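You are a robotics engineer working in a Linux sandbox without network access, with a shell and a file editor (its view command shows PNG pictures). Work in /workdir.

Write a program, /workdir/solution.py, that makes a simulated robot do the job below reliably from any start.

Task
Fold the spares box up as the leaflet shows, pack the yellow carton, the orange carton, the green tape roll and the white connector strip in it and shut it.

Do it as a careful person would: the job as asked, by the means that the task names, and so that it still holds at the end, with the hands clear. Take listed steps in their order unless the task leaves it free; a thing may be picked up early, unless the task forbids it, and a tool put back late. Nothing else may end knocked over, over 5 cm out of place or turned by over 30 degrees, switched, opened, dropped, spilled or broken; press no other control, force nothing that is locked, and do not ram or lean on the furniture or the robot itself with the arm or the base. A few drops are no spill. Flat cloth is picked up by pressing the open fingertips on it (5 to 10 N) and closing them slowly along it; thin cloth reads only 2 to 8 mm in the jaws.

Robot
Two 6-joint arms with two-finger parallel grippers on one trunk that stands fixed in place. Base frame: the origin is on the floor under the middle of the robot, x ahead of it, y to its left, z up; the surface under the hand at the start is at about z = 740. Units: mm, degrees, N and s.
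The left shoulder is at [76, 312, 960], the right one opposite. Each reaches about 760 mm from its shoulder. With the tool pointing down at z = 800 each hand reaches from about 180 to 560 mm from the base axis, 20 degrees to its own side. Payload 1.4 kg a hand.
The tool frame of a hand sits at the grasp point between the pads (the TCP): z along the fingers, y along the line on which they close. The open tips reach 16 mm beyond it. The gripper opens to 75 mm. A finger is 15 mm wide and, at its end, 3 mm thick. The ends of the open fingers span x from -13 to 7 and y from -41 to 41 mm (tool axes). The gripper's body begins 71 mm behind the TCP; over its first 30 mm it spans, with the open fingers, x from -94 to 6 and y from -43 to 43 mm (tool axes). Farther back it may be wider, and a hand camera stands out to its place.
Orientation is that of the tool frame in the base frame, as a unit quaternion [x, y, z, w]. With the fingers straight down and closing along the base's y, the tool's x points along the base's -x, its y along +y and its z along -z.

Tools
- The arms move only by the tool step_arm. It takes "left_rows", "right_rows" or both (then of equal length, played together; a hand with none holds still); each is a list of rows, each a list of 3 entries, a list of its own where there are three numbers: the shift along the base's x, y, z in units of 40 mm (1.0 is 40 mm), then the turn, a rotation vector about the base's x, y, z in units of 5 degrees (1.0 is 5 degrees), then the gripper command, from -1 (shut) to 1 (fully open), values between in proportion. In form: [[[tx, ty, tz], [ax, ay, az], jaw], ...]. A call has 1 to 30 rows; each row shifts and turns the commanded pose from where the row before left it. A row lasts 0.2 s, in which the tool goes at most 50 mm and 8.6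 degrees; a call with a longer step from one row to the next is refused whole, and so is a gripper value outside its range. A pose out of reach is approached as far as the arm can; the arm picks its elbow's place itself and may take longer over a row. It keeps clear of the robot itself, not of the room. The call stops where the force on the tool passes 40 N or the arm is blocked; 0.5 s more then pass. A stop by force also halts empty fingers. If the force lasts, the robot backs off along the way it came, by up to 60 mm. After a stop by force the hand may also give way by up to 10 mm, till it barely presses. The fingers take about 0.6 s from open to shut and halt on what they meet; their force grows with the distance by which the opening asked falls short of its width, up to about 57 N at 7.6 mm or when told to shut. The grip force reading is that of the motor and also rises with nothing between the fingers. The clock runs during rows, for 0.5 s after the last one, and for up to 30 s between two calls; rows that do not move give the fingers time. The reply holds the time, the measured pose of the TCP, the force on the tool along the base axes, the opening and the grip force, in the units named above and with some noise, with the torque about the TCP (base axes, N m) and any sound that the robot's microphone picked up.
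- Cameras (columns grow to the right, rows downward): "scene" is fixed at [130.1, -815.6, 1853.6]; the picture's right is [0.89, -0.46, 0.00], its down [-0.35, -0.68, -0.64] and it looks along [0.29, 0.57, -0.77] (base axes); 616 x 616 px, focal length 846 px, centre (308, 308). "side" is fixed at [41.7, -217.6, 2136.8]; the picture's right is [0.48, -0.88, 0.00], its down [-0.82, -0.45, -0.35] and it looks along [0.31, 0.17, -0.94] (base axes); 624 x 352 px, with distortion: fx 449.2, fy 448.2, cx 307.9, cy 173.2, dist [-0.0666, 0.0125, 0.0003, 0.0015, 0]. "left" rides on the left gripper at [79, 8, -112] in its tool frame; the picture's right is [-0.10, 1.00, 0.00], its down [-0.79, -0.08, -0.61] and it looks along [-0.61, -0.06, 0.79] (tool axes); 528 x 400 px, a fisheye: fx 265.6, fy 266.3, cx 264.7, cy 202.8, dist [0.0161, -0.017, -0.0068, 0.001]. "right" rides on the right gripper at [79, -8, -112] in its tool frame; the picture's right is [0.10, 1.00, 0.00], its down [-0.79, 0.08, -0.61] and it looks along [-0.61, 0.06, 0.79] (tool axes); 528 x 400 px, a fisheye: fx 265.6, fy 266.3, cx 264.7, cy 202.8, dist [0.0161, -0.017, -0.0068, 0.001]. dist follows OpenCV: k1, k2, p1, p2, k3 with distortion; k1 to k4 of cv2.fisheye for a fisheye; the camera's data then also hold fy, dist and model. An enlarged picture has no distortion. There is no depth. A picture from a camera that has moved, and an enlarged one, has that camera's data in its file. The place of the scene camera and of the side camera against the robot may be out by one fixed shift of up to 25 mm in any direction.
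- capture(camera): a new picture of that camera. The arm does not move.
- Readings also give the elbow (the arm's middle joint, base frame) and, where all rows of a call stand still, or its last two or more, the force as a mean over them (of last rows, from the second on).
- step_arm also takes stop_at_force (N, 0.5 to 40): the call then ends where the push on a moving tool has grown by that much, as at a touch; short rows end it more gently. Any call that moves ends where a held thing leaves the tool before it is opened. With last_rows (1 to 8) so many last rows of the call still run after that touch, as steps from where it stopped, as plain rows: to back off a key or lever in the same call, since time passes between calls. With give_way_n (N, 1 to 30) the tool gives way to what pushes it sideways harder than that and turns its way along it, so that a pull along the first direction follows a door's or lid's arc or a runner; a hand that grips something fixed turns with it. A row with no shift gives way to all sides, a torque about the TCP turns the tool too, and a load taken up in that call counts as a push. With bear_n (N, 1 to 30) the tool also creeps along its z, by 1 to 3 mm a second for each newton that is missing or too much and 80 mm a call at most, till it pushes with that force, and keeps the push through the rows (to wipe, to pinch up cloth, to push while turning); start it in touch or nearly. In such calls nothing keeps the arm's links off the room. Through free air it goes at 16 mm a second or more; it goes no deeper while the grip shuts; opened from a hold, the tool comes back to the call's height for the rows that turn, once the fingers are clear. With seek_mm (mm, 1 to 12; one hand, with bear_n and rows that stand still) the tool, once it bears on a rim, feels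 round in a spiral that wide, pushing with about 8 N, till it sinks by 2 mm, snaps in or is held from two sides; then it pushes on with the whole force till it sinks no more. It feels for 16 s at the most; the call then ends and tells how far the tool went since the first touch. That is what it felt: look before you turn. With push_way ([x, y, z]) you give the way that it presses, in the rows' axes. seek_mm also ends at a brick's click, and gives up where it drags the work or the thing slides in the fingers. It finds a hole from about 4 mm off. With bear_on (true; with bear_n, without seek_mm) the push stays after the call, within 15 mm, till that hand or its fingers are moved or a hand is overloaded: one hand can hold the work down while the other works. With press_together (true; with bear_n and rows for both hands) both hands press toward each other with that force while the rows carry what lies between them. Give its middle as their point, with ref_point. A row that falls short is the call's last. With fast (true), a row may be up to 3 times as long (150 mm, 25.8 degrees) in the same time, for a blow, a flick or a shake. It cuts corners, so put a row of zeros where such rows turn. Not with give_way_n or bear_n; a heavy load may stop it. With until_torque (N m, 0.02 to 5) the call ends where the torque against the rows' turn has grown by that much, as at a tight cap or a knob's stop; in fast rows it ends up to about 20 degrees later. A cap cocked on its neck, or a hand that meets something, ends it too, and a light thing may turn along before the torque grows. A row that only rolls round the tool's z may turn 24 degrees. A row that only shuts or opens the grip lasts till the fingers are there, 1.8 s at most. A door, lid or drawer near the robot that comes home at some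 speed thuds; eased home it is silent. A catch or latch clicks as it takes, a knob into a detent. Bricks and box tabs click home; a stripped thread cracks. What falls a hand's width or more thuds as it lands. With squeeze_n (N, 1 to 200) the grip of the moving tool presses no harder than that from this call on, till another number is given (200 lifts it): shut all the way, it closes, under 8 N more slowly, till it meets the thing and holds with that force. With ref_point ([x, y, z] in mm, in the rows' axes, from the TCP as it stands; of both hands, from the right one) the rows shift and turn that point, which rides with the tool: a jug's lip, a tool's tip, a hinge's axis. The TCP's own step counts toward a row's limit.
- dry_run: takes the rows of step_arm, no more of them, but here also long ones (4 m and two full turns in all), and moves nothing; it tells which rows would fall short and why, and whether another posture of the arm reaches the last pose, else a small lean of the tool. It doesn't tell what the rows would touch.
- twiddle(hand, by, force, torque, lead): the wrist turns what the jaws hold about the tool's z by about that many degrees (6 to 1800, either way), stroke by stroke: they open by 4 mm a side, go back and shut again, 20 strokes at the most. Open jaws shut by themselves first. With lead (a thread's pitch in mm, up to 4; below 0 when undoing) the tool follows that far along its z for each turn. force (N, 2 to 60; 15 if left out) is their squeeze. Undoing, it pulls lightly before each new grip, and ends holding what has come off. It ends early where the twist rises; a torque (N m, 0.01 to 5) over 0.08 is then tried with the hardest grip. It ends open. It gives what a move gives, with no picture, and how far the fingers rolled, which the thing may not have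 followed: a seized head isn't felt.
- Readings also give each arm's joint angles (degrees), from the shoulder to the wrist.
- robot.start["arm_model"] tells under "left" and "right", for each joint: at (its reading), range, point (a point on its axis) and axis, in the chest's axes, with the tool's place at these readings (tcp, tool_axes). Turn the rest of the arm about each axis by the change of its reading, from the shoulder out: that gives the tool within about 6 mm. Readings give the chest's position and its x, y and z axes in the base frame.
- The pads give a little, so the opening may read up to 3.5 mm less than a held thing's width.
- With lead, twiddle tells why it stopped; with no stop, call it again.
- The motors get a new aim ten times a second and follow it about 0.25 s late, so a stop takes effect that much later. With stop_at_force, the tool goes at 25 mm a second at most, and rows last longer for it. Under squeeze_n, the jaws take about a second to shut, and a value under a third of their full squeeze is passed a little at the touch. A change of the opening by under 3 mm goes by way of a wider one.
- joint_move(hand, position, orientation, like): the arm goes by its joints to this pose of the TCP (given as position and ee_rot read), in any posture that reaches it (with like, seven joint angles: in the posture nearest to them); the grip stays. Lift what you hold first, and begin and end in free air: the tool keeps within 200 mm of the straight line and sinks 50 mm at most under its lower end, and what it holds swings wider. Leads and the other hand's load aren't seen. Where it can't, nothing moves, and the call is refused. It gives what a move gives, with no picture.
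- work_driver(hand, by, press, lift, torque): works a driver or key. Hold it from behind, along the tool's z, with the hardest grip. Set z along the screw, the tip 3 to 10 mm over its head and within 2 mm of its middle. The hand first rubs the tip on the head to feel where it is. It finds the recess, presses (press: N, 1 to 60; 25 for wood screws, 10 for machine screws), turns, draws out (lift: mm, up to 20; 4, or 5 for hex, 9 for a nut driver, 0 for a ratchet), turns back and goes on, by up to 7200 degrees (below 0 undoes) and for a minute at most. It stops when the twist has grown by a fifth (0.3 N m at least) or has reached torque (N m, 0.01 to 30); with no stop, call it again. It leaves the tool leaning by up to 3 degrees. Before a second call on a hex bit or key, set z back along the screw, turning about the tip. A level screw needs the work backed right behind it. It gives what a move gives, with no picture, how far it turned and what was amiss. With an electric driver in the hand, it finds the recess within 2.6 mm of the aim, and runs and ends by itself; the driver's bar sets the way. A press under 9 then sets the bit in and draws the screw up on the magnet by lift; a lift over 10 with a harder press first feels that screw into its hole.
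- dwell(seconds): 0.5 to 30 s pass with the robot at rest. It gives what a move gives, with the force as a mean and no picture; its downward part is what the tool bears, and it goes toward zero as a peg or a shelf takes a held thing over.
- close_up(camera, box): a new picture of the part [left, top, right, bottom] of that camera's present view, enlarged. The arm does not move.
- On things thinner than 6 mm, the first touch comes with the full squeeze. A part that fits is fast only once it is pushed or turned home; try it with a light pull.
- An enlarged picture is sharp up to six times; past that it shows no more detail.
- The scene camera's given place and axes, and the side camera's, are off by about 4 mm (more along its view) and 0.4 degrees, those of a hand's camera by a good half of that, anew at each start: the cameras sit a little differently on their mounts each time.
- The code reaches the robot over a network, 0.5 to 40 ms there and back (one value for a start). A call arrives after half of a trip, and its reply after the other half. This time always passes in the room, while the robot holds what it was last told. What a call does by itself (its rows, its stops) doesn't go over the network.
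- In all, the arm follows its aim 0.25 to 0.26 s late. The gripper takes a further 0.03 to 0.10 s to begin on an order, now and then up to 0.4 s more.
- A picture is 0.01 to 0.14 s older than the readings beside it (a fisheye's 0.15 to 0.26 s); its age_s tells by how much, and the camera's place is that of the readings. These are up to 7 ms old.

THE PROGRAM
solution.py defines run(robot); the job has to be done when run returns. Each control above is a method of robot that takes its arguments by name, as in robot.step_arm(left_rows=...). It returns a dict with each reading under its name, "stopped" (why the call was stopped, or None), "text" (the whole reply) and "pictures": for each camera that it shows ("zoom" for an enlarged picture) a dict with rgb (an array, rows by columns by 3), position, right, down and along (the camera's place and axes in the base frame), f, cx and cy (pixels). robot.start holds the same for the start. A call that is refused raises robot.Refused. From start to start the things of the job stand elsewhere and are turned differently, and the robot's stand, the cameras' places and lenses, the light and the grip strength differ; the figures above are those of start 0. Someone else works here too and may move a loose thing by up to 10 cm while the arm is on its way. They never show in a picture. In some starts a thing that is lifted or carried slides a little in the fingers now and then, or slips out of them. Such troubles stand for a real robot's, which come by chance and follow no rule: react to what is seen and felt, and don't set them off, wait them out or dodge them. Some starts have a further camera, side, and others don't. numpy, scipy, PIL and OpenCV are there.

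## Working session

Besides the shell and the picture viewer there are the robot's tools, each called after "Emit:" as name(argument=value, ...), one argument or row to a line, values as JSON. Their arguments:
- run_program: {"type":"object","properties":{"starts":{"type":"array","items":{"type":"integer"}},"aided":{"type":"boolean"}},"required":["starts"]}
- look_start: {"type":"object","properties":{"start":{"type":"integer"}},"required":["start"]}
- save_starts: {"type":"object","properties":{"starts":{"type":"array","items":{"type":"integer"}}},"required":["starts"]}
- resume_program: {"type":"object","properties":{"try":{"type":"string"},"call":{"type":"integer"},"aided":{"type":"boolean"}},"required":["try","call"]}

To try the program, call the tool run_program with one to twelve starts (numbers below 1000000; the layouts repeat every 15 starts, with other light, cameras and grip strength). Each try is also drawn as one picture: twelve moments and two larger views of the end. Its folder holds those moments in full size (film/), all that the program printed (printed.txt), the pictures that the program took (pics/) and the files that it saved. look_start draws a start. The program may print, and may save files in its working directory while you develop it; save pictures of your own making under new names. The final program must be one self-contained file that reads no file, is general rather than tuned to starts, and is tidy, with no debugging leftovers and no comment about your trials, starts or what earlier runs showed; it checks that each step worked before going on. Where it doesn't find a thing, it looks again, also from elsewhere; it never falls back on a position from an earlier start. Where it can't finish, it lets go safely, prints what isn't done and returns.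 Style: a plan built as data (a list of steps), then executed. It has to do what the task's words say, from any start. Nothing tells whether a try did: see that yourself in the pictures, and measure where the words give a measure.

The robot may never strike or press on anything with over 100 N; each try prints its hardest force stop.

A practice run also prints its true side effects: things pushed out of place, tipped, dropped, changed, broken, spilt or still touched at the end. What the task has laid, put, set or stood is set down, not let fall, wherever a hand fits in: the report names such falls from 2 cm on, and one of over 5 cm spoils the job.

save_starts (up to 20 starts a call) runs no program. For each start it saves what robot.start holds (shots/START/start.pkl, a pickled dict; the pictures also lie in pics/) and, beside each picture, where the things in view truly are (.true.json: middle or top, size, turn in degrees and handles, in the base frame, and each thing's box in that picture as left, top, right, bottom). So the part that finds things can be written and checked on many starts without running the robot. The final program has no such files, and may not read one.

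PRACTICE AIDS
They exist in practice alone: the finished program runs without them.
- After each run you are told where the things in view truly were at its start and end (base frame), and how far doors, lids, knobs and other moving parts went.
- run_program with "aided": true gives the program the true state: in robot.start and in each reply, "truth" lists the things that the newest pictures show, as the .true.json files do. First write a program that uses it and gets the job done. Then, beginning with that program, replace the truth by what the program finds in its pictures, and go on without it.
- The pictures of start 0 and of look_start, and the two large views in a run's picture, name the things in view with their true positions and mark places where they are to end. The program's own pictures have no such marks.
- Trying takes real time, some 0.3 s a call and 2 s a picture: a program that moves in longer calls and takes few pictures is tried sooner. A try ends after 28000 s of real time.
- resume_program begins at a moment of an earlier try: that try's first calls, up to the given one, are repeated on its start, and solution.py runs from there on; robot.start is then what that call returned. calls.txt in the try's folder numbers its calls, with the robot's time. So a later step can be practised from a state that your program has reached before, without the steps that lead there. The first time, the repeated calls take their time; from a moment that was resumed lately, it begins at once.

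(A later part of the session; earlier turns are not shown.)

Emit:
run_program(
  starts=[236,237,238,240,241,242,243,244,245,246,247,248],
  aided=true,
)

```text
start 236: the program ran to its end; ended at 1627 s after 688 calls; force stops 1, the hardest at 40 N; side effects: none; picture: runs/137_start236/film.png
truly, at the start (base frame, mm): spares box middle [438.0, -382.0, 741.0], turned -20.0 degrees; yellow carton middle [374.0, 71.0, 749.0], turned -5.0 degrees; spares box inside top [438.0, -381.0, 743.0], turned -20.0 degrees; orange carton middle [445.0, -9.0, 749.0], turned 34.0 degrees; green tape roll middle [524.0, 92.0, 749.0], turned -65.0 degrees; white connector strip middle [615.0, 41.0, 748.0], turned -178.0 degrees; spares box left back ear middle [370.0, -246.0, 741.0], turned to 0.0 degrees (shut 90.0, open 0.0); spares box left side middle [334.0, -345.0, 741.0], turned to 0.0 degrees (shut 90.0, open 0.0); spares box back wall middle [474.0, -283.0, 741.0], turned to -0.0 degrees (shut 90.0, open 0.0); spares box left lid wing middle [414.0, -151.0, 741.0], turned to 0.0 degrees (shut 90.0, open 0.0); new burr middle [350.0, 255.0, 755.0], turned -90.0 degrees; spares box left front ear middle [297.0, -446.0, 741.0], turned to -0.0 degrees (shut 90.0, open 0.0); spares box lid middle [508.0, -188.0, 741.0], turned to 0.0 degrees (shut 90.0, open 0.0); spares box front wall middle [402.0, -482.0, 741.0], turned to -0.0 degrees (shut 90.0, open 0.0); rusty burr middle [305.0, 325.0, 755.0], turned -90.0 degrees; spares box right back ear middle [577.0, -321.0, 741.0], turned to 0.0 degrees (shut 90.0, open 0.0)
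truly, at the end (base frame, mm): spares box middle [336.0, -165.0, 741.0], turned -11.0 degrees; yellow carton middle [375.0, -115.0, 752.0], turned 170.0 degrees; spares box inside top [336.0, -163.0, 743.0], turned -11.0 degrees; orange carton middle [374.0, -199.0, 752.0], turned 79.0 degrees; white connector strip middle [301.0, -116.0, 751.0], turned -100.0 degrees; spares box wall top middle [321.0, -242.0, 789.0], turned to 92.1 degrees (shut 90.0, open 0.0); rusty burr middle [305.0, 325.0, 755.0], turned -90.0 degrees; spares box front wall middle [320.0, -245.0, 766.0], turned to 89.4 degrees (shut 90.0, open 0.0); spares box inner wall middle [321.0, -238.0, 766.0], turned to 87.1 degrees (shut 90.0, open 0.0); spares box lid flap middle [322.0, -234.0, 763.0], turned to 84.8 degrees (shut 90.0, open 0.0); spares box left front ear middle [264.0, -231.0, 766.0], turned to 89.6 degrees (shut 90.0, open 0.0); brass thumb nut middle [305.0, 415.0, 747.0], turned -90.0 degrees; new burr middle [350.0, 255.0, 755.0], turned -90.0 degrees; coffee grinder middle [445.0, 415.0, 808.0], turned -90.0 degrees; spares box lid middle [337.0, -158.0, 786.0], turned to 94.9 degrees (shut 90.0, open 0.0); ring burr middle [305.0, 490.0, 752.0], turned -90.0 degrees
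truly, parts that move: spares box left back ear turns from 90 (shut) to 0 (open) degrees: 0 at the start, -4.8 to 153.5 on the way, 89.4 at the end; spares box left side turns from 90 (shut) to 0 (open) degrees: 0 at the start, 0 to 137.8 on the way, 89.7 at the end; spares box back wall turns from 90 (shut) to 0 (open) degrees: -0 at the start, -1.1 to 90.7 on the way, 87.6 at the end; spares box left lid wing turns from 90 (shut) to 0 (open) degrees: 0 at the start, 0 to 163.3 on the way, 96.4 at the end; spares box left front ear turns from 90 (shut) to 0 (open) degrees: -0 at the start, -4.6 to 139.9 on the way, 89.6 at the end; spares box lid turns from 90 (shut) to 0 (open) degrees: 0 at the start, -0.6 to 94.9 on the way, 94.9 at the end; spares box front wall turns from 90 (shut) to 0 (open) degrees: -0 at the start, -0.2 to 90.6 on the way, 89.4 at the end; spares box right back ear turns from 90 (shut) to 0 (open) degrees: 0 at the start, -25.1 to 152.7 on the way, 89.5 at the end
['CK 688 step 12']

start 237: the program ran to its end; ended at 1607 s after 676 calls; force stops 0; side effects: none; picture: runs/137_start237/film.png
truly, at the start (base frame, mm): spares box middle [473.0, -160.0, 741.0], turned -16.0 degrees; yellow carton middle [353.0, 252.0, 749.0], turned 57.0 degrees; spares box inside top [474.0, -159.0, 743.0], turned -16.0 degrees; orange carton middle [607.0, 205.0, 749.0], turned -28.0 degrees; green tape roll middle [516.0, 237.0, 749.0], turned 76.0 degrees; white connector strip middle [432.0, 270.0, 748.0], turned 94.0 degrees; spares box left side middle [367.0, -129.0, 741.0], turned to 0.0 degrees (shut 90.0, open 0.0); spares box left back ear middle [397.0, -28.0, 741.0], turned to 0.0 degrees (shut 90.0, open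 0.0); spares box left front ear middle [337.0, -232.0, 741.0], turned to -0.0 degrees (shut 90.0, open 0.0); spares box back wall middle [503.0, -59.0, 741.0], turned to -0.0 degrees (shut 90.0, open 0.0); spares box left lid wing middle [436.0, 69.0, 741.0], turned to 0.0 degrees (shut 90.0, open 0.0); new burr middle [400.0, 405.0, 755.0], turned -90.0 degrees; spares box front wall middle [444.0, -262.0, 741.0], turned to -0.0 degrees (shut 90.0, open 0.0); spares box lid middle [532.0, 38.0, 741.0], turned to 0.0 degrees (shut 90.0, open 0.0); rusty burr middle [355.0, 475.0, 755.0], turned -90.0 degrees; spares box wall top middle [436.0, -288.0, 741.0], turned to -0.0 degrees (shut 90.0, open 0.0)
truly, at the end (base frame, mm): spares box middle [415.0, -87.0, 741.0], turned -1.0 degrees; yellow carton middle [451.0, -39.0, 752.0], turned -1.0 degrees; spares box inside top [415.0, -85.0, 743.0], turned -1.0 degrees; orange carton middle [390.0, -118.0, 752.0], turned -1.0 degrees; green tape roll middle [450.0, -115.0, 752.0], turned -45.0 degrees; white connector strip middle [385.0, -45.0, 751.0], turned -91.0 degrees; new burr middle [400.0, 405.0, 755.0], turned -90.0 degrees; rusty burr middle [355.0, 475.0, 755.0], turned -90.0 degrees; spares box left front ear middle [356.0, -164.0, 766.0], turned to 89.6 degrees (shut 90.0, open 0.0); spares box wall top middle [413.0, -165.0, 789.0], turned to 93.0 degrees (shut 90.0, open 0.0); spares box front wall middle [413.0, -168.0, 766.0], turned to 89.4 degrees (shut 90.0, open 0.0); spares box inner wall middle [413.0, -161.0, 766.0], turned to 86.1 degrees (shut 90.0, open 0.0); spares box lid flap middle [413.0, -157.0, 764.0], turned to 85.0 degrees (shut 90.0, open 0.0); brass thumb nut middle [355.0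, 565.0, 747.0], turned -90.0 degrees; scrap tray middle [540.0, 400.0, 751.0], turned -90.0 degrees; spares box right front ear middle [471.0, -166.0, 766.0], turned to 89.6 degrees (shut 90.0, open 0.0)
truly, parts that move: spares box left side turns from 90 (shut) to 0 (open) degrees: 0 at the start, 0 to 143.5 on the way, 89.6 at the end; spares box left back ear turns from 90 (shut) to 0 (open) degrees: 0 at the start, -16.5 to 143.2 on the way, 89.4 at the end; spares box left front ear turns from 90 (shut) to 0 (open) degrees: -0 at the start, -16.1 to 139.5 on the way, 89.6 at the end; spares box back wall turns from 90 (shut) to 0 (open) degrees: -0 at the start, -4.7 to 90.7 on the way, 87.5 at the end; spares box left lid wing turns from 90 (shut) to 0 (open) degrees: 0 at the start, 0 to 160.6 on the way, 95 at the end; spares box front wall turns from 90 (shut) to 0 (open) degrees: -0 at the start, -0.2 to 90.5 on the way, 89.4 at the end; spares box lid turns from 90 (shut) to 0 (open) degrees: 0 at the start, -0.5 to 94.7 on the way, 94.6 at the end; spares box wall top turns from 90 (shut) to 0 (open) degrees: -0 at the start, -2.5 to 94 on the way, 93 at the end
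['CK 676 step 12']

start 238: the program ran to its end; ended at 1585 s after 668 calls; force stops 1, the hardest at 40 N; side effects: none; picture: runs/137_start238/film.png
truly, at the start (base frame, mm): spares box middle [417.0, -60.0, 741.0], turned -160.0 degrees; yellow carton middle [424.0, 275.0, 749.0], turned 62.0 degrees; spares box inside top [417.0, -62.0, 743.0], turned -160.0 degrees; orange carton middle [338.0, 176.0, 749.0], turned 48.0 degrees; green tape roll middle [539.0, 280.0, 749.0], turned -80.0 degrees; white connector strip middle [645.0, 115.0, 748.0], turned 134.0 degrees; spares box right front ear middle [276.0, 3.0, 741.0], turned to -0.0 degrees (shut 90.0, open 0.0); spares box right side middle [313.0, -98.0, 741.0], turned to 0.0 degrees (shut 90.0, open 0.0); spares box front wall middle [380.0, 39.0, 741.0], turned to -0.0 degrees (shut 90.0, open 0.0); spares box wall top middle [371.0, 65.0, 741.0], turned to -0.0 degrees (shut 90.0, open 0.0); spares box inner wall middle [361.0, 90.0, 741.0], turned to 0.0 degrees (shut 90.0, open 0.0); spares box right back ear middle [349.0, -197.0, 741.0], turned to 0.0 degrees (shut 90.0, open 0.0); spares box back wall middle [453.0, -160.0, 741.0], turned to -0.0 degrees (shut 90.0, open 0.0); spares box left front ear middle [483.0, 79.0, 741.0], turned to -0.0 degrees (shut 90.0, open 0.0); spares box left side middle [520.0, -22.0, 741.0], turned to 0.0 degrees (shut 90.0, open 0.0); new burr middle [400.0, 455.0, 755.0], turned -90.0 degrees
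truly, at the end (base frame, mm): spares box middle [426.0, 19.0, 741.0], turned 177.0 degrees; yellow carton middle [457.0, 50.0, 752.0], turned -2.0 degrees; orange carton middle [383.0, 41.0, 752.0], turned -95.0 degrees; green tape roll middle [387.0, -22.0, 752.0], turned 63.0 degrees; white connector strip middle [474.0, -20.0, 751.0], turned 88.0 degrees; new burr middle [400.0, 455.0, 755.0], turned -90.0 degrees; rusty burr middle [355.0, 525.0, 755.0], turned -90.0 degrees; spares box wall top middle [430.0, 98.0, 789.0], turned to 91.7 degrees (shut 90.0, open 0.0); spares box front wall middle [430.0, 101.0, 766.0], turned to 89.4 degrees (shut 90.0, open 0.0); spares box inner wall middle [430.0, 94.0, 766.0], turned to 87.5 degrees (shut 90.0, open 0.0); scrap tray middle [540.0, 450.0, 751.0], turned -90.0 degrees; spares box lid flap middle [429.0, 89.0, 763.0], turned to 84.7 degrees (shut 90.0, open 0.0); brass thumb nut middle [355.0, 615.0, 747.0], turned -90.0 degrees; spares box right back ear middle [363.0, -56.0, 765.0], turned to 89.5 degrees (shut 90.0, open 0.0); spares box left front ear middle [487.0, 95.0, 766.0], turned to 89.6 degrees (shut 90.0, open 0.0); spares box back wall middle [422.0, -63.0, 766.0], turned to 87.5 degrees (shut 90.0, open 0.0)
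truly, parts that move: spares box right front ear turns from 90 (shut) to 0 (open) degrees: -0 at the start, -14.8 to 140.1 on the way, 89.6 at the end; spares box right side turns from 90 (shut) to 0 (open) degrees: 0 at the start, 0 to 143.2 on the way, 91 at the end; spares box front wall turns from 90 (shut) to 0 (open) degrees: -0 at the start, -1.2 to 90.6 on the way, 89.4 at the end; spares box wall top turns from 90 (shut) to 0 (open) degrees: -0 at the start, -1.7 to 95.9 on the way, 91.7 at the end; spares box inner wall turns from 90 (shut) to 0 (open) degrees: 0 at the start, 0 to 111.1 on the way, 87.5 at the end; spares box right back ear turns from 90 (shut) to 0 (open) degrees: 0 at the start, -15 to 153.4 on the way, 89.5 at the end; spares box back wall turns from 90 (shut) to 0 (open) degrees: -0 at the start, -1.2 to 91 on the way, 87.5 at the end; spares box left front ear turns from 90 (shut) to 0 (open) degrees: -0 at the start, -11.6 to 140.6 on the way, 89.6 at the end
['CK 668 step 12']

start 240: the program ran to its end; ended at 1686 s after 720 calls; force stops 0; side effects: none; picture: runs/137_start240/film.png
truly, at the start (base frame, mm): spares box middle [489.0, -187.0, 741.0], turned 19.0 degrees; yellow carton middle [335.0, 202.0, 749.0], turned -115.0 degrees; spares box inside top [488.0, -185.0, 743.0], turned 19.0 degrees; orange carton middle [475.0, 176.0, 749.0], turned -90.0 degrees; green tape roll middle [645.0, 43.0, 749.0], turned 128.0 degrees; white connector strip middle [571.0, 167.0, 748.0], turned -160.0 degrees; spares box left back ear middle [350.0, -124.0, 741.0], turned to 0.0 degrees (shut 90.0, open 0.0); spares box left side middle [384.0, -223.0, 741.0], turned to 0.0 degrees (shut 90.0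, open 0.0); spares box left lid wing middle [325.0, -22.0, 741.0], turned to 0.0 degrees (shut 90.0, open 0.0); spares box back wall middle [454.0, -87.0, 741.0], turned to -0.0 degrees (shut 90.0, open 0.0); spares box lid flap middle [390.0, 98.0, 741.0], turned to 0.0 degrees (shut 90.0, open 0.0); spares box lid middle [421.0, 8.0, 741.0], turned to 0.0 degrees (shut 90.0, open 0.0); new burr middle [400.0, 305.0, 755.0], turned -90.0 degrees; spares box left front ear middle [420.0, -325.0, 741.0], turned to -0.0 degrees (shut 90.0, open 0.0); rusty burr middle [355.0, 375.0, 755.0], turned -90.0 degrees; spares box front wall middle [524.0, -287.0, 741.0], turned to -0.0 degrees (shut 90.0, open 0.0)
truly, at the end (base frame, mm): spares box middle [403.0, -119.0, 741.0], turned 9.0 degrees; yellow carton middle [444.0, -147.0, 752.0], turned -81.0 degrees; spares box inside top [402.0, -118.0, 743.0], turned 9.0 degrees; orange carton middle [383.0, -151.0, 752.0], turned -171.0 degrees; green tape roll middle [433.0, -88.0, 752.0], turned 64.0 degrees; white connector strip middle [367.0, -92.0, 751.0], turned 100.0 degrees; rusty burr middle [355.0, 375.0, 755.0], turned -90.0 degrees; new burr middle [400.0, 305.0, 755.0], turned -90.0 degrees; spares box left front ear middle [357.0, -205.0, 766.0], turned to 89.6 degrees (shut 90.0, open 0.0); spares box wall top middle [414.0, -197.0, 789.0], turned to 92.5 degrees (shut 90.0, open 0.0); brass thumb nut middle [355.0, 465.0, 747.0], turned -90.0 degrees; spares box front wall middle [415.0, -200.0, 766.0], turned to 89.4 degrees (shut 90.0, open 0.0); spares box inner wall middle [414.0, -193.0, 766.0], turned to 86.6 degrees (shut 90.0, open 0.0); spares box lid flap middle [413.0, -189.0, 765.0], turned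 to 85.4 degrees (shut 90.0, open 0.0); spares box left side middle [317.0, -132.0, 766.0], turned to 89.5 degrees (shut 90.0, open 0.0); spares box left lid wing middle [323.0, -127.0, 769.0], turned to 96.0 degrees (shut 90.0, open 0.0)
truly, parts that move: spares box left back ear turns from 90 (shut) to 0 (open) degrees: 0 at the start, -10.2 to 153.2 on the way, 89.4 at the end; spares box left side turns from 90 (shut) to 0 (open) degrees: 0 at the start, -0.1 to 140.9 on the way, 89.5 at the end; spares box left lid wing turns from 90 (shut) to 0 (open) degrees: 0 at the start, 0 to 163.6 on the way, 96 at the end; spares box back wall turns from 90 (shut) to 0 (open) degrees: -0 at the start, -1.2 to 90.8 on the way, 87.5 at the end; spares box lid flap turns from 90 (shut) to 0 (open) degrees: 0 at the start, 0 to 113.3 on the way, 85.4 at the end; spares box lid turns from 90 (shut) to 0 (open) degrees: 0 at the start, -0.1 to 94.3 on the way, 94.3 at the end; spares box left front ear turns from 90 (shut) to 0 (open) degrees: -0 at the start, -9.9 to 140 on the way, 89.6 at the end; spares box front wall turns from 90 (shut) to 0 (open) degrees: -0 at the start, -0.2 to 90.5 on the way, 89.4 at the end
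['CK 720 step 12']

start 241: the program ran to its end; ended at 396 s after 166 calls; force stops 0; side effects: none; picture: runs/137_start241/film.png
truly, at the start (base frame, mm): spares box middle [448.0, -332.0, 741.0], turned 18.0 degrees; yellow carton middle [675.0, 52.0, 749.0], turned -114.0 degrees; spares box inside top [448.0, -330.0, 743.0], turned 18.0 degrees; orange carton middle [428.0, 148.0, 749.0], turned -177.0 degrees; green tape roll middle [299.0, 195.0, 749.0], turned 113.0 degrees; white connector strip middle [532.0, -15.0, 748.0], turned 72.0 degrees; spares box left back ear middle [311.0, -265.0, 741.0], turned to 0.0 degrees (shut 90.0, open 0.0); spares box left lid wing middle [289.0, -163.0, 741.0], turned to 0.0 degrees (shut 90.0, open 0.0); spares box back wall middle [416.0, -231.0, 741.0], turned to -0.0 degrees (shut 90.0, open 0.0); brass thumb nut middle [305.0, 415.0, 747.0], turned -90.0 degrees; spares box lid middle [385.0, -135.0, 741.0], turned to 0.0 degrees (shut 90.0, open 0.0); ring burr middle [305.0, 490.0, 752.0], turned -90.0 degrees; spares box left side middle [343.0, -366.0, 741.0], turned to 0.0 degrees (shut 90.0, open 0.0); coffee grinder middle [445.0, 415.0, 808.0], turned -90.0 degrees; rusty burr middle [305.0, 325.0, 755.0], turned -90.0 degrees; spares box lid flap middle [356.0, -44.0, 741.0], turned to 0.0 degrees (shut 90.0, open 0.0)
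truly, at the end (base frame, mm): spares box middle [458.0, -327.0, 742.0], turned 18.0 degrees; yellow carton middle [675.0, 52.0, 749.0], turned -114.0 degrees; spares box inside top [458.0, -325.0, 743.0], turned 18.0 degrees; orange carton middle [428.0, 148.0, 749.0], turned -177.0 degrees; green tape roll middle [299.0, 195.0, 749.0], turned 113.0 degrees; white connector strip middle [532.0, -15.0, 748.0], turned 72.0 degrees; rusty burr middle [305.0, 325.0, 755.0], turned -90.0 degrees; spares box left side middle [367.0, -356.0, 764.0], turned to 67.1 degrees (shut 90.0, open 0.0); spares box left back ear middle [335.0, -256.0, 764.0], turned to 0.2 degrees (shut 90.0, open 0.0); brass thumb nut middle [305.0, 415.0, 747.0], turned -90.0 degrees; new burr middle [350.0, 255.0, 755.0], turned -90.0 degrees; coffee grinder middle [445.0, 415.0, 808.0], turned -90.0 degrees; spares box left front ear middle [401.0, -458.0, 764.0], turned to 0.8 degrees (shut 90.0, open 0.0); ring burr middle [305.0, 490.0, 752.0], turned -90.0 degrees; spares box back wall middle [426.0, -226.0, 742.0], turned to -0.0 degrees (shut 90.0, open 0.0); spares box left lid wing middle [298.0, -159.0, 742.0], turned to 0.1 degrees (shut 90.0, open 0.0)
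truly, parts that move: spares box left back ear turns from 90 (shut) to 0 (open) degrees: 0 at the start, 0 to 0.2 on the way, 0.2 at the end; spares box left lid wing turns from 90 (shut) to 0 (open) degrees: 0 at the start, 0 to 0.1 on the way, 0.1 at the end; spares box back wall turns from 90 (shut) to 0 (open) degrees: -0 at the start, -0.5 to 0.2 on the way, -0 at the end; spares box lid turns from 90 (shut) to 0 (open) degrees: 0 at the start, -0.3 to 0 on the way, -0 at the end; spares box left side turns from 90 (shut) to 0 (open) degrees: 0 at the start, 0 to 114.2 on the way, 67.1 at the end; spares box lid flap turns from 90 (shut) to 0 (open) degrees: 0 at the start, 0 to 0 on the way, 0 at the end; spares box left front ear turns from 90 (shut) to 0 (open) degrees: -0 at the start, -0 to 1.2 on the way, 0.8 at the end; spares box front wall turns from 90 (shut) to 0 (open) degrees: -0 at the start, -0 to 0.8 on the way, 0.6 at the end
['CK 26 step 0']
FAILED at 134 no clear way for the left hand
FAILED at 141 no clear way for the left hand
FAILED at 148 no clear way for the left hand
FAILED at 155 no clear way for the left hand
FAILED at 162 no clear way for the left hand
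UNDONE 1 no clear way for the left hand

start 242: the program ran to its end; ended at 1978 s after 832 calls; force stops 2, the hardest at 40 N; side effects: none; picture: runs/137_start242/film.png
truly, at the start (base frame, mm): spares box middle [483.0, -224.0, 741.0], turned -3.0 degrees; yellow carton middle [523.0, 201.0, 749.0], turned 176.0 degrees; spares box inside top [483.0, -223.0, 743.0], turned -3.0 degrees; orange carton middle [554.0, 128.0, 749.0], turned 44.0 degrees; green tape roll middle [410.0, 133.0, 749.0], turned 123.0 degrees; white connector strip middle [742.0, 197.0, 748.0], turned 1.0 degrees; spares box left side middle [372.0, -219.0, 741.0], turned to 0.0 degrees (shut 90.0, open 0.0); spares box left back ear middle [377.0, -114.0, 741.0], turned to 0.0 degrees (shut 90.0, open 0.0); spares box left front ear middle [368.0, -326.0, 741.0], turned to -0.0 degrees (shut 90.0, open 0.0); spares box back wall middle [488.0, -119.0, 741.0], turned to -0.0 degrees (shut 90.0, open 0.0); brass thumb nut middle [355.0, 465.0, 747.0], turned -90.0 degrees; ring burr middle [355.0, 540.0, 752.0], turned -90.0 degrees; rusty burr middle [355.0, 375.0, 755.0], turned -90.0 degrees; spares box left lid wing middle [392.0, -10.0, 741.0], turned to 0.0 degrees (shut 90.0, open 0.0); spares box front wall middle [478.0, -330.0, 741.0], turned to -0.0 degrees (shut 90.0, open 0.0); spares box wall top middle [477.0, -357.0, 741.0], turned to -0.0 degrees (shut 90.0, open 0.0)
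truly, at the end (base frame, mm): spares box middle [413.0, -137.0, 741.0], turned 14.0 degrees; yellow carton middle [386.0, -176.0, 752.0], turned -166.0 degrees; spares box inside top [412.0, -136.0, 743.0], turned 14.0 degrees; orange carton middle [357.0, -114.0, 752.0], turned -76.0 degrees; green tape roll middle [457.0, -160.0, 752.0], turned 120.0 degrees; white connector strip middle [418.0, -79.0, 751.0], turned -172.0 degrees; rusty burr middle [355.0, 375.0, 755.0], turned -90.0 degrees; spares box left front ear middle [375.0, -227.0, 766.0], turned to 89.6 degrees (shut 90.0, open 0.0); new burr middle [400.0, 305.0, 755.0], turned -90.0 degrees; spares box wall top middle [431.0, -214.0, 789.0], turned to 93.7 degrees (shut 90.0, open 0.0); brass thumb nut middle [355.0, 465.0, 747.0], turned -90.0 degrees; spares box front wall middle [432.0, -217.0, 766.0], turned to 89.4 degrees (shut 90.0, open 0.0); spares box inner wall middle [430.0, -210.0, 765.0], turned to 85.5 degrees (shut 90.0, open 0.0); spares box left side middle [328.0, -158.0, 766.0], turned to 89.7 degrees (shut 90.0, open 0.0); spares box lid flap middle [429.0, -205.0, 763.0], turned to 84.7 degrees (shut 90.0, open 0.0); spares box left lid wing middle [333.0, -152.0, 768.0], turned to 92.5 degrees (shut 90.0, open 0.0)
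truly, parts that move: spares box left side turns from 90 (shut) to 0 (open) degrees: 0 at the start, 0 to 139.7 on the way, 89.7 at the end; spares box left back ear turns from 90 (shut) to 0 (open) degrees: 0 at the start, -7.5 to 151.7 on the way, 89.4 at the end; spares box left front ear turns from 90 (shut) to 0 (open) degrees: -0 at the start, -7.2 to 140.3 on the way, 89.6 at the end; spares box back wall turns from 90 (shut) to 0 (open) degrees: -0 at the start, -5.3 to 91 on the way, 87.5 at the end; spares box left lid wing turns from 90 (shut) to 0 (open) degrees: 0 at the start, 0 to 156.1 on the way, 92.5 at the end; spares box front wall turns from 90 (shut) to 0 (open) degrees: -0 at the start, -0.2 to 92.5 on the way, 89.4 at the end; spares box wall top turns from 90 (shut) to 0 (open) degrees: -0 at the start, -2.9 to 97.1 on the way, 93.7 at the end; spares box inner wall turns from 90 (shut) to 0 (open) degrees: 0 at the start, -0.1 to 110.6 on the way, 85.5 at the end
['CK 832 step 12']
FAILED at 517 the right lid wing does not stay folded

start 243: the program ran to its end; ended at 1703 s after 727 calls; force stops 0; side effects: none; picture: runs/137_start243/film.png
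truly, at the start (base frame, mm): spares box middle [499.0, -97.0, 741.0], turned 148.0 degrees; yellow carton middle [413.0, 240.0, 749.0], turned 50.0 degrees; spares box inside top [499.0, -98.0, 743.0], turned 148.0 degrees; orange carton middle [531.0, 209.0, 749.0], turned 5.0 degrees; green tape roll middle [404.0, 168.0, 749.0], turned -93.0 degrees; white connector strip middle [597.0, 140.0, 748.0], turned 124.0 degrees; spares box right back ear middle [350.0, -128.0, 741.0], turned to 0.0 degrees (shut 90.0, open 0.0); spares box right side middle [405.0, -39.0, 741.0], turned to 0.0 degrees (shut 90.0, open 0.0); spares box right lid wing middle [304.0, -222.0, 741.0], turned to 0.0 degrees (shut 90.0, open 0.0); new burr middle [400.0, 405.0, 755.0], turned -90.0 degrees; spares box right front ear middle [462.0, 53.0, 741.0], turned to -0.0 degrees (shut 90.0, open 0.0); spares box back wall middle [444.0, -187.0, 741.0], turned to -0.0 degrees (shut 90.0, open 0.0); rusty burr middle [355.0, 475.0, 755.0], turned -90.0 degrees; spares box lid middle [391.0, -272.0, 741.0], turned to 0.0 degrees (shut 90.0, open 0.0); scrap tray middle [540.0, 400.0, 751.0], turned -90.0 degrees; spares box front wall middle [555.0, -7.0, 741.0], turned to -0.0 degrees (shut 90.0, open 0.0)
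truly, at the end (base frame, mm): spares box middle [442.0, 35.0, 741.0], turned 174.0 degrees; yellow carton middle [402.0, 64.0, 752.0], turned -96.0 degrees; spares box inside top [442.0, 33.0, 743.0], turned 174.0 degrees; orange carton middle [475.0, 67.0, 752.0], turned -5.0 degrees; green tape roll middle [406.0, -5.0, 752.0], turned -83.0 degrees; white connector strip middle [487.0, -3.0, 751.0], turned 87.0 degrees; new burr middle [400.0, 405.0, 755.0], turned -90.0 degrees; rusty burr middle [355.0, 475.0, 755.0], turned -90.0 degrees; spares box right front ear middle [393.0, 118.0, 766.0], turned to 89.6 degrees (shut 90.0, open 0.0); brass thumb nut middle [355.0, 565.0, 747.0], turned -90.0 degrees; spares box wall top middle [450.0, 113.0, 789.0], turned to 92.1 degrees (shut 90.0, open 0.0); scrap tray middle [540.0, 400.0, 751.0], turned -90.0 degrees; spares box front wall middle [451.0, 116.0, 766.0], turned to 89.4 degrees (shut 90.0, open 0.0); spares box inner wall middle [450.0, 109.0, 766.0], turned to 87.1 degrees (shut 90.0, open 0.0); spares box lid flap middle [449.0, 104.0, 765.0], turned to 85.4 degrees (shut 90.0, open 0.0); coffee grinder middle [495.0, 565.0, 808.0], turned -90.0 degrees
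truly, parts that move: spares box right back ear turns from 90 (shut) to 0 (open) degrees: 0 at the start, -12.8 to 152.4 on the way, 89.4 at the end; spares box right side turns from 90 (shut) to 0 (open) degrees: 0 at the start, -0.1 to 142.1 on the way, 89.5 at the end; spares box right lid wing turns from 90 (shut) to 0 (open) degrees: 0 at the start, 0 to 151.1 on the way, 89.2 at the end; spares box right front ear turns from 90 (shut) to 0 (open) degrees: -0 at the start, -12.5 to 139.7 on the way, 89.6 at the end; spares box back wall turns from 90 (shut) to 0 (open) degrees: -0 at the start, -0.9 to 90.9 on the way, 87.5 at the end; spares box lid turns from 90 (shut) to 0 (open) degrees: 0 at the start, -0.8 to 94.3 on the way, 94.3 at the end; spares box front wall turns from 90 (shut) to 0 (open) degrees: -0 at the start, -0.9 to 90.5 on the way, 89.4 at the end; spares box lid flap turns from 90 (shut) to 0 (open) degrees: 0 at the start, 0 to 117.4 on the way, 85.4 at the end
['CK 727 step 12']

start 244: the program ran to its end; ended at 111 s after 46 calls; force stops 0; side effects: none; picture: runs/137_start244/film.png
truly, at the start (base frame, mm): spares box middle [515.0, -170.0, 741.0], turned 167.0 degrees; yellow carton middle [491.0, 222.0, 749.0], turned 39.0 degrees; spares box inside top [515.0, -172.0, 743.0], turned 167.0 degrees; orange carton middle [463.0, 66.0, 749.0], turned -63.0 degrees; green tape roll middle [603.0, 177.0, 749.0], turned 12.0 degrees; white connector strip middle [623.0, 52.0, 748.0], turned 62.0 degrees; brass thumb nut middle [405.0, 515.0, 747.0], turned -90.0 degrees; ring burr middle [405.0, 590.0, 752.0], turned -90.0 degrees; rusty burr middle [405.0, 425.0, 755.0], turned -90.0 degrees; coffee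 grinder middle [545.0, 515.0, 808.0], turned -90.0 degrees; new burr middle [450.0, 355.0, 755.0], turned -90.0 degrees; spares box right side middle [408.0, -145.0, 741.0], turned to 0.0 degrees (shut 90.0, open 0.0); spares box right back ear middle [384.0, -247.0, 741.0], turned to 0.0 degrees (shut 90.0, open 0.0); spares box right front ear middle [433.0, -40.0, 741.0], turned to -0.0 degrees (shut 90.0, open 0.0); hopper lid middle [520.0, 675.0, 754.0], turned -90.0 degrees; spares box right lid wing middle [369.0, -351.0, 741.0], turned to 0.0 degrees (shut 90.0, open 0.0)
truly, at the end (base frame, mm): spares box middle [515.0, -170.0, 741.0], turned 167.0 degrees; yellow carton middle [491.0, 222.0, 749.0], turned 39.0 degrees; spares box inside top [515.0, -172.0, 743.0], turned 167.0 degrees; orange carton middle [463.0, 66.0, 749.0], turned -63.0 degrees; green tape roll middle [603.0, 177.0, 749.0], turned 12.0 degrees; white connector strip middle [623.0, 52.0, 748.0], turned 62.0 degrees; spares box right lid wing middle [369.0, -351.0, 741.0], turned to 0.0 degrees (shut 90.0, open 0.0); rusty burr middle [405.0, 425.0, 755.0], turned -90.0 degrees; new burr middle [450.0, 355.0, 755.0], turned -90.0 degrees; spares box right back ear middle [384.0, -247.0, 741.0], turned to 0.0 degrees (shut 90.0, open 0.0); spares box lid middle [468.0, -371.0, 741.0], turned to 0.0 degrees (shut 90.0, open 0.0); spares box lid flap middle [445.0, -464.0, 741.0], turned to 0.0 degrees (shut 90.0, open 0.0); brass thumb nut middle [405.0, 515.0, 747.0], turned -90.0 degrees; spares box back wall middle [491.0, -273.0, 741.0], turned to -0.0 degrees (shut 90.0, open 0.0); spares box right side middle [408.0, -145.0, 741.0], turned to 0.0 degrees (shut 90.0, open 0.0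); spares box left lid wing middle [565.0, -397.0, 741.0], turned to 0.0 degrees (shut 90.0, open 0.0)
truly, parts that move: spares box right side turns from 90 (shut) to 0 (open) degrees: 0 at the start, 0 to 0 on the way, 0 at the end; spares box right back ear turns from 90 (shut) to 0 (open) degrees: 0 at the start, 0 to 0 on the way, 0 at the end; spares box right front ear turns from 90 (shut) to 0 (open) degrees: -0 at the start, -0 to -0 on the way, -0 at the end; spares box right lid wing turns from 90 (shut) to 0 (open) degrees: 0 at the start, 0 to 0 on the way, 0 at the end; spares box back wall turns from 90 (shut) to 0 (open) degrees: -0 at the start, -0 to -0 on the way, -0 at the end; spares box lid turns from 90 (shut) to 0 (open) degrees: 0 at the start, 0 to 0 on the way, 0 at the end; spares box lid flap turns from 90 (shut) to 0 (open) degrees: 0 at the start, 0 to 0 on the way, 0 at the end; spares box left lid wing turns from 90 (shut) to 0 (open) degrees: 0 at the start, 0 to 0 on the way, 0 at the end
['CK 26 step 0']
FAILED at 26 there is no place for the box from which the step can be done
FAILED at 30 the base is not to be seen
FAILED at 34 the base is not to be seen
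FAILED at 38 the base is not to be seen
FAILED at 42 the base is not to be seen
UNDONE 1 the base is not to be seen

start 245: the program ran to its end; ended at 1931 s after 806 calls; force stops 0; side effects: none; picture: runs/137_start245/film.png
truly, at the start (base frame, mm): spares box middle [470.0, -282.0, 741.0], turned -6.0 degrees; yellow carton middle [394.0, 245.0, 749.0], turned -91.0 degrees; spares box inside top [471.0, -280.0, 743.0], turned -6.0 degrees; orange carton middle [607.0, 140.0, 749.0], turned 73.0 degrees; green tape roll middle [311.0, 117.0, 749.0], turned -114.0 degrees; white connector strip middle [508.0, 228.0, 748.0], turned 36.0 degrees; spares box left back ear middle [372.0, -165.0, 741.0], turned to 0.0 degrees (shut 90.0, open 0.0); spares box left lid wing middle [393.0, -63.0, 741.0], turned to 0.0 degrees (shut 90.0, open 0.0); spares box lid flap middle [503.0, 19.0, 741.0], turned to 0.0 degrees (shut 90.0, open 0.0); spares box left side middle [360.0, -270.0, 741.0], turned to 0.0 degrees (shut 90.0, open 0.0); spares box back wall middle [482.0, -177.0, 741.0], turned to -0.0 degrees (shut 90.0, open 0.0); spares box lid middle [493.0, -77.0, 741.0], turned to 0.0 degrees (shut 90.0, open 0.0); new burr middle [400.0, 355.0, 755.0], turned -90.0 degrees; spares box left front ear middle [349.0, -377.0, 741.0], turned to -0.0 degrees (shut 90.0, open 0.0); spares box right back ear middle [592.0, -189.0, 741.0], turned to 0.0 degrees (shut 90.0, open 0.0); spares box right lid wing middle [593.0, -85.0, 741.0], turned to 0.0 degrees (shut 90.0, open 0.0)
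truly, at the end (base frame, mm): spares box middle [402.0, -145.0, 741.0], turned -5.0 degrees; yellow carton middle [362.0, -97.0, 752.0], turned 85.0 degrees; spares box inside top [402.0, -143.0, 743.0], turned -5.0 degrees; orange carton middle [425.0, -110.0, 752.0], turned -5.0 degrees; green tape roll middle [363.0, -173.0, 752.0], turned 117.0 degrees; white connector strip middle [447.0, -172.0, 751.0], turned 87.0 degrees; spares box wall top middle [395.0, -223.0, 789.0], turned to 91.0 degrees (shut 90.0, open 0.0); spares box left front ear middle [338.0, -218.0, 766.0], turned to 89.6 degrees (shut 90.0, open 0.0); rusty burr middle [355.0, 425.0, 755.0], turned -90.0 degrees; new burr middle [400.0, 355.0, 755.0], turned -90.0 degrees; spares box front wall middle [395.0, -226.0, 766.0], turned to 89.4 degrees (shut 90.0, open 0.0); spares box inner wall middle [396.0, -219.0, 766.0], turned to 88.1 degrees (shut 90.0, open 0.0); spares box lid flap middle [396.0, -215.0, 764.0], turned to 84.9 degrees (shut 90.0, open 0.0); spares box right front ear middle [453.0, -227.0, 766.0], turned to 89.6 degrees (shut 90.0, open 0.0); spares box left side middle [315.0, -138.0, 766.0], turned to 89.6 degrees (shut 90.0, open 0.0); spares box left lid wing middle [320.0, -133.0, 768.0], turned to 90.0 degrees (shut 90.0, open 0.0)
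truly, parts that move: spares box left back ear turns from 90 (shut) to 0 (open) degrees: 0 at the start, -10.5 to 152.8 on the way, 89.4 at the end; spares box left lid wing turns from 90 (shut) to 0 (open) degrees: 0 at the start, 0 to 153.1 on the way, 90 at the end; spares box lid flap turns from 90 (shut) to 0 (open) degrees: 0 at the start, 0 to 113.5 on the way, 84.9 at the end; spares box left side turns from 90 (shut) to 0 (open) degrees: 0 at the start, 0 to 141.1 on the way, 89.6 at the end; spares box back wall turns from 90 (shut) to 0 (open) degrees: -0 at the start, -4.2 to 90.8 on the way, 87.5 at the end; spares box lid turns from 90 (shut) to 0 (open) degrees: 0 at the start, -0.2 to 94.8 on the way, 94.8 at the end; spares box left front ear turns from 90 (shut) to 0 (open) degrees: -0 at the start, -10.3 to 139.6 on the way, 89.6 at the end; spares box right back ear turns from 90 (shut) to 0 (open) degrees: 0 at the start, -5.3 to 152.9 on the way, 89.4 at the end
['CK 806 step 12']

start 246: the program ran to its end; ended at 1244 s after 501 calls; force stops 1, the hardest at 40 N; side effects: sb box right back ear is still touched; picture: runs/137_start246/film.png
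truly, at the start (base frame, mm): spares box middle [521.0, -153.0, 741.0], turned 33.0 degrees; yellow carton middle [566.0, 127.0, 749.0], turned -19.0 degrees; spares box inside top [520.0, -151.0, 743.0], turned 33.0 degrees; orange carton middle [399.0, 267.0, 749.0], turned -93.0 degrees; green tape roll middle [502.0, 213.0, 749.0], turned 167.0 degrees; white connector strip middle [630.0, 299.0, 748.0], turned -80.0 degrees; spares box lid flap middle [355.0, 100.0, 741.0], turned to 0.0 degrees (shut 90.0, open 0.0); spares box lid middle [408.0, 20.0, 741.0], turned to -0.0 degrees (shut 90.0, open 0.0); spares box right lid wing middle [490.0, 78.0, 741.0], turned to 0.0 degrees (shut 90.0, open 0.0); spares box left lid wing middle [322.0, -33.0, 741.0], turned to 0.0 degrees (shut 90.0, open 0.0); spares box left back ear middle [370.0, -125.0, 741.0], turned to 0.0 degrees (shut 90.0, open 0.0); spares box back wall middle [463.0, -64.0, 741.0], turned to -0.0 degrees (shut 90.0, open 0.0); spares box right back ear middle [555.0, -4.0, 741.0], turned to 0.0 degrees (shut 90.0, open 0.0); spares box left side middle [428.0, -213.0, 741.0], turned to 0.0 degrees (shut 90.0, open 0.0); new burr middle [450.0, 455.0, 755.0], turned -90.0 degrees; rusty burr middle [405.0, 525.0, 755.0], turned -90.0 degrees
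truly, at the end (base frame, mm): spares box middle [154.0, -162.0, 149.0], turned -180.0 degrees; yellow carton middle [566.0, 127.0, 749.0], turned -19.0 degrees; spares box inside top [153.0, -160.0, 148.0], turned -180.0 degrees; orange carton middle [399.0, 267.0, 749.0], turned -93.0 degrees; green tape roll middle [502.0, 213.0, 749.0], turned 167.0 degrees; white connector strip middle [630.0, 299.0, 748.0], turned -80.0 degrees; new burr middle [450.0, 455.0, 755.0], turned -90.0 degrees; rusty burr middle [405.0, 525.0, 755.0], turned -90.0 degrees; brass thumb nut middle [405.0, 615.0, 747.0], turned -90.0 degrees; scrap tray middle [590.0, 450.0, 751.0], turned -90.0 degrees; coffee grinder middle [545.0, 615.0, 808.0], turned -90.0 degrees; ring burr middle [405.0, 690.0, 752.0], turned -90.0 degrees
truly, parts that move: spares box lid flap turns from 90 (shut) to 0 (open) degrees: 0 at the start, 0 to 0.3 on the way, 0.3 at the end; spares box lid turns from 90 (shut) to 0 (open) degrees: -0 at the start, -0.1 to 1.1 on the way, 0 at the end; spares box right lid wing turns from 90 (shut) to 0 (open) degrees: 0 at the start, 0 to 0.4 on the way, 0.4 at the end; spares box left lid wing turns from 90 (shut) to 0 (open) degrees: 0 at the start, 0 to 0.1 on the way, 0.1 at the end; spares box left back ear turns from 90 (shut) to 0 (open) degrees: 0 at the start, -11.8 to 153.4 on the way, 91.5 at the end; spares box back wall turns from 90 (shut) to 0 (open) degrees: -0 at the start, -0.7 to 1 on the way, 0 at the end; spares box right back ear turns from 90 (shut) to 0 (open) degrees: 0 at the start, -8 to 0.6 on the way, -0.7 at the end; spares box left side turns from 90 (shut) to 0 (open) degrees: 0 at the start, 0 to 141.7 on the way, 84.3 at the end
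['CK 183 step 1']
FAILED at 259 the right back ear is not to be seen
FAILED at 316 the right back ear is not to be seen
FAILED at 372 the right back ear is not to be seen
FAILED at 435 the right back ear is not to be seen
FAILED at 497 the right back ear is not to be seen
UNDONE 2 the right back ear is not to be seen

start 247: the program ran to its end; ended at 1880 s after 823 calls; force stops 0; side effects: none; picture: runs/137_start247/film.png
truly, at the start (base frame, mm): spares box middle [487.0, -249.0, 741.0], turned -20.0 degrees; yellow carton middle [536.0, 178.0, 749.0], turned 167.0 degrees; spares box inside top [488.0, -248.0, 743.0], turned -20.0 degrees; orange carton middle [496.0, 292.0, 749.0], turned -88.0 degrees; green tape roll middle [340.0, 126.0, 749.0], turned 28.0 degrees; white connector strip middle [610.0, 120.0, 748.0], turned 164.0 degrees; brass thumb nut middle [405.0, 515.0, 747.0], turned -90.0 degrees; rusty burr middle [405.0, 425.0, 755.0], turned -90.0 degrees; ring burr middle [405.0, 590.0, 752.0], turned -90.0 degrees; spares box left side middle [384.0, -211.0, 741.0], turned to 0.0 degrees (shut 90.0, open 0.0); spares box left back ear middle [420.0, -112.0, 741.0], turned to 0.0 degrees (shut 90.0, open 0.0); new burr middle [450.0, 355.0, 755.0], turned -90.0 degrees; spares box left front ear middle [346.0, -312.0, 741.0], turned to -0.0 degrees (shut 90.0, open 0.0); spares box left lid wing middle [466.0, -18.0, 741.0], turned to 0.0 degrees (shut 90.0, open 0.0); coffee grinder middle [545.0, 515.0, 808.0], turned -90.0 degrees; spares box back wall middle [524.0, -150.0, 741.0], turned to -0.0 degrees (shut 90.0, open 0.0)
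truly, at the end (base frame, mm): spares box middle [435.0, -124.0, 741.0], turned 3.0 degrees; yellow carton middle [477.0, -148.0, 752.0], turned 94.0 degrees; spares box inside top [435.0, -122.0, 743.0], turned 3.0 degrees; orange carton middle [458.0, -68.0, 752.0], turned 2.0 degrees; green tape roll middle [396.0, -150.0, 752.0], turned -27.0 degrees; white connector strip middle [387.0, -87.0, 751.0], turned 94.0 degrees; rusty burr middle [405.0, 425.0, 755.0], turned -90.0 degrees; spares box left front ear middle [381.0, -204.0, 766.0], turned to 89.6 degrees (shut 90.0, open 0.0); new burr middle [450.0, 355.0, 755.0], turned -90.0 degrees; spares box wall top middle [438.0, -202.0, 789.0], turned to 93.1 degrees (shut 90.0, open 0.0); spares box front wall middle [439.0, -205.0, 766.0], turned to 89.4 degrees (shut 90.0, open 0.0); spares box inner wall middle [438.0, -198.0, 765.0], turned to 86.1 degrees (shut 90.0, open 0.0); spares box lid flap middle [438.0, -194.0, 763.0], turned to 84.8 degrees (shut 90.0, open 0.0); spares box left side middle [348.0, -127.0, 766.0], turned to 89.7 degrees (shut 90.0, open 0.0); brass thumb nut middle [405.0, 515.0, 747.0], turned -90.0 degrees; spares box left lid wing middle [353.0, -122.0, 768.0], turned to 91.7 degrees (shut 90.0, open 0.0)
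truly, parts that move: spares box left side turns from 90 (shut) to 0 (open) degrees: 0 at the start, 0 to 136.2 on the way, 89.7 at the end; spares box left back ear turns from 90 (shut) to 0 (open) degrees: 0 at the start, -2.4 to 152.8 on the way, 89.4 at the end; spares box left front ear turns from 90 (shut) to 0 (open) degrees: -0 at the start, -2.3 to 142.2 on the way, 89.6 at the end; spares box left lid wing turns from 90 (shut) to 0 (open) degrees: 0 at the start, 0 to 154.9 on the way, 91.7 at the end; spares box back wall turns from 90 (shut) to 0 (open) degrees: -0 at the start, -5.7 to 90.8 on the way, 87.5 at the end; spares box inner wall turns from 90 (shut) to 0 (open) degrees: 0 at the start, -0.4 to 111.1 on the way, 86.1 at the end; spares box wall top turns from 90 (shut) to 0 (open) degrees: -0 at the start, -1.8 to 95.8 on the way, 93.1 at the end; spares box front wall turns from 90 (shut) to 0 (open) degrees: -0 at the start, -0.4 to 90.5 on the way, 89.4 at the end
['CK 823 step 12']
FAILED at 408 the left hand met too much force

start 248: the program ran to its end; ended at 1870 s after 787 calls; force stops 2, the hardest at 40 N; side effects: none; picture: runs/137_start248/film.png
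truly, at the start (base frame, mm): spares box middle [449.0, -314.0, 741.0], turned -15.0 degrees; yellow carton middle [283.0, 121.0, 749.0], turned -126.0 degrees; spares box inside top [449.0, -312.0, 743.0], turned -15.0 degrees; orange carton middle [642.0, 174.0, 749.0], turned -139.0 degrees; green tape roll middle [619.0, 99.0, 749.0], turned -11.0 degrees; white connector strip middle [515.0, 103.0, 748.0], turned 79.0 degrees; brass thumb nut middle [305.0, 465.0, 747.0], turned -90.0 degrees; rusty burr middle [305.0, 375.0, 755.0], turned -90.0 degrees; ring burr middle [305.0, 540.0, 752.0], turned -90.0 degrees; coffee grinder middle [445.0, 465.0, 808.0], turned -90.0 degrees; spares box left back ear middle [369.0, -184.0, 741.0], turned to 0.0 degrees (shut 90.0, open 0.0); new burr middle [350.0, 305.0, 755.0], turned -90.0 degrees; spares box left side middle [341.0, -286.0, 741.0], turned to 0.0 degrees (shut 90.0, open 0.0); spares box left lid wing middle [405.0, -86.0, 741.0], turned to 0.0 degrees (shut 90.0, open 0.0); spares box back wall middle [475.0, -211.0, 741.0], turned to -0.0 degrees (shut 90.0, open 0.0); hopper lid middle [420.0, 625.0, 754.0], turned -90.0 degrees
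truly, at the end (base frame, mm): spares box middle [340.0, -186.0, 741.0], turned -3.0 degrees; yellow carton middle [302.0, -219.0, 752.0], turned 176.0 degrees; spares box inside top [340.0, -185.0, 743.0], turned -3.0 degrees; orange carton middle [381.0, -216.0, 752.0], turned 87.0 degrees; green tape roll middle [378.0, -139.0, 752.0], turned 62.0 degrees; white connector strip middle [291.0, -142.0, 751.0], turned -93.0 degrees; spares box wall top middle [336.0, -265.0, 789.0], turned to 92.0 degrees (shut 90.0, open 0.0); spares box left front ear middle [278.0, -262.0, 766.0], turned to 89.6 degrees (shut 90.0, open 0.0); spares box front wall middle [336.0, -268.0, 766.0], turned to 89.4 degrees (shut 90.0, open 0.0); spares box inner wall middle [336.0, -261.0, 766.0], turned to 87.1 degrees (shut 90.0, open 0.0); rusty burr middle [305.0, 375.0, 755.0], turned -90.0 degrees; spares box lid flap middle [336.0, -256.0, 764.0], turned to 84.8 degrees (shut 90.0, open 0.0); new burr middle [350.0, 305.0, 755.0], turned -90.0 degrees; spares box right front ear middle [393.0, -268.0, 766.0], turned to 89.6 degrees (shut 90.0, open 0.0); spares box lid middle [340.0, -179.0, 786.0], turned to 94.8 degrees (shut 90.0, open 0.0); brass thumb nut middle [305.0, 465.0, 747.0], turned -90.0 degrees
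truly, parts that move: spares box left back ear turns from 90 (shut) to 0 (open) degrees: 0 at the start, -6.8 to 153.8 on the way, 89.4 at the end; spares box left side turns from 90 (shut) to 0 (open) degrees: 0 at the start, 0 to 139.1 on the way, 89.6 at the end; spares box left lid wing turns from 90 (shut) to 0 (open) degrees: 0 at the start, 0 to 154.6 on the way, 91.2 at the end; spares box back wall turns from 90 (shut) to 0 (open) degrees: -0 at the start, -1.3 to 90.7 on the way, 87.5 at the end; spares box left front ear turns from 90 (shut) to 0 (open) degrees: -0 at the start, -6.6 to 139.7 on the way, 89.6 at the end; spares box front wall turns from 90 (shut) to 0 (open) degrees: -0 at the start, -0.2 to 90.6 on the way, 89.4 at the end; spares box wall top turns from 90 (shut) to 0 (open) degrees: -0 at the start, -3.4 to 96.6 on the way, 92 at the end; spares box inner wall turns from 90 (shut) to 0 (open) degrees: 0 at the start, 0 to 110.9 on the way, 87.1 at the end
['CK 787 step 12']
```

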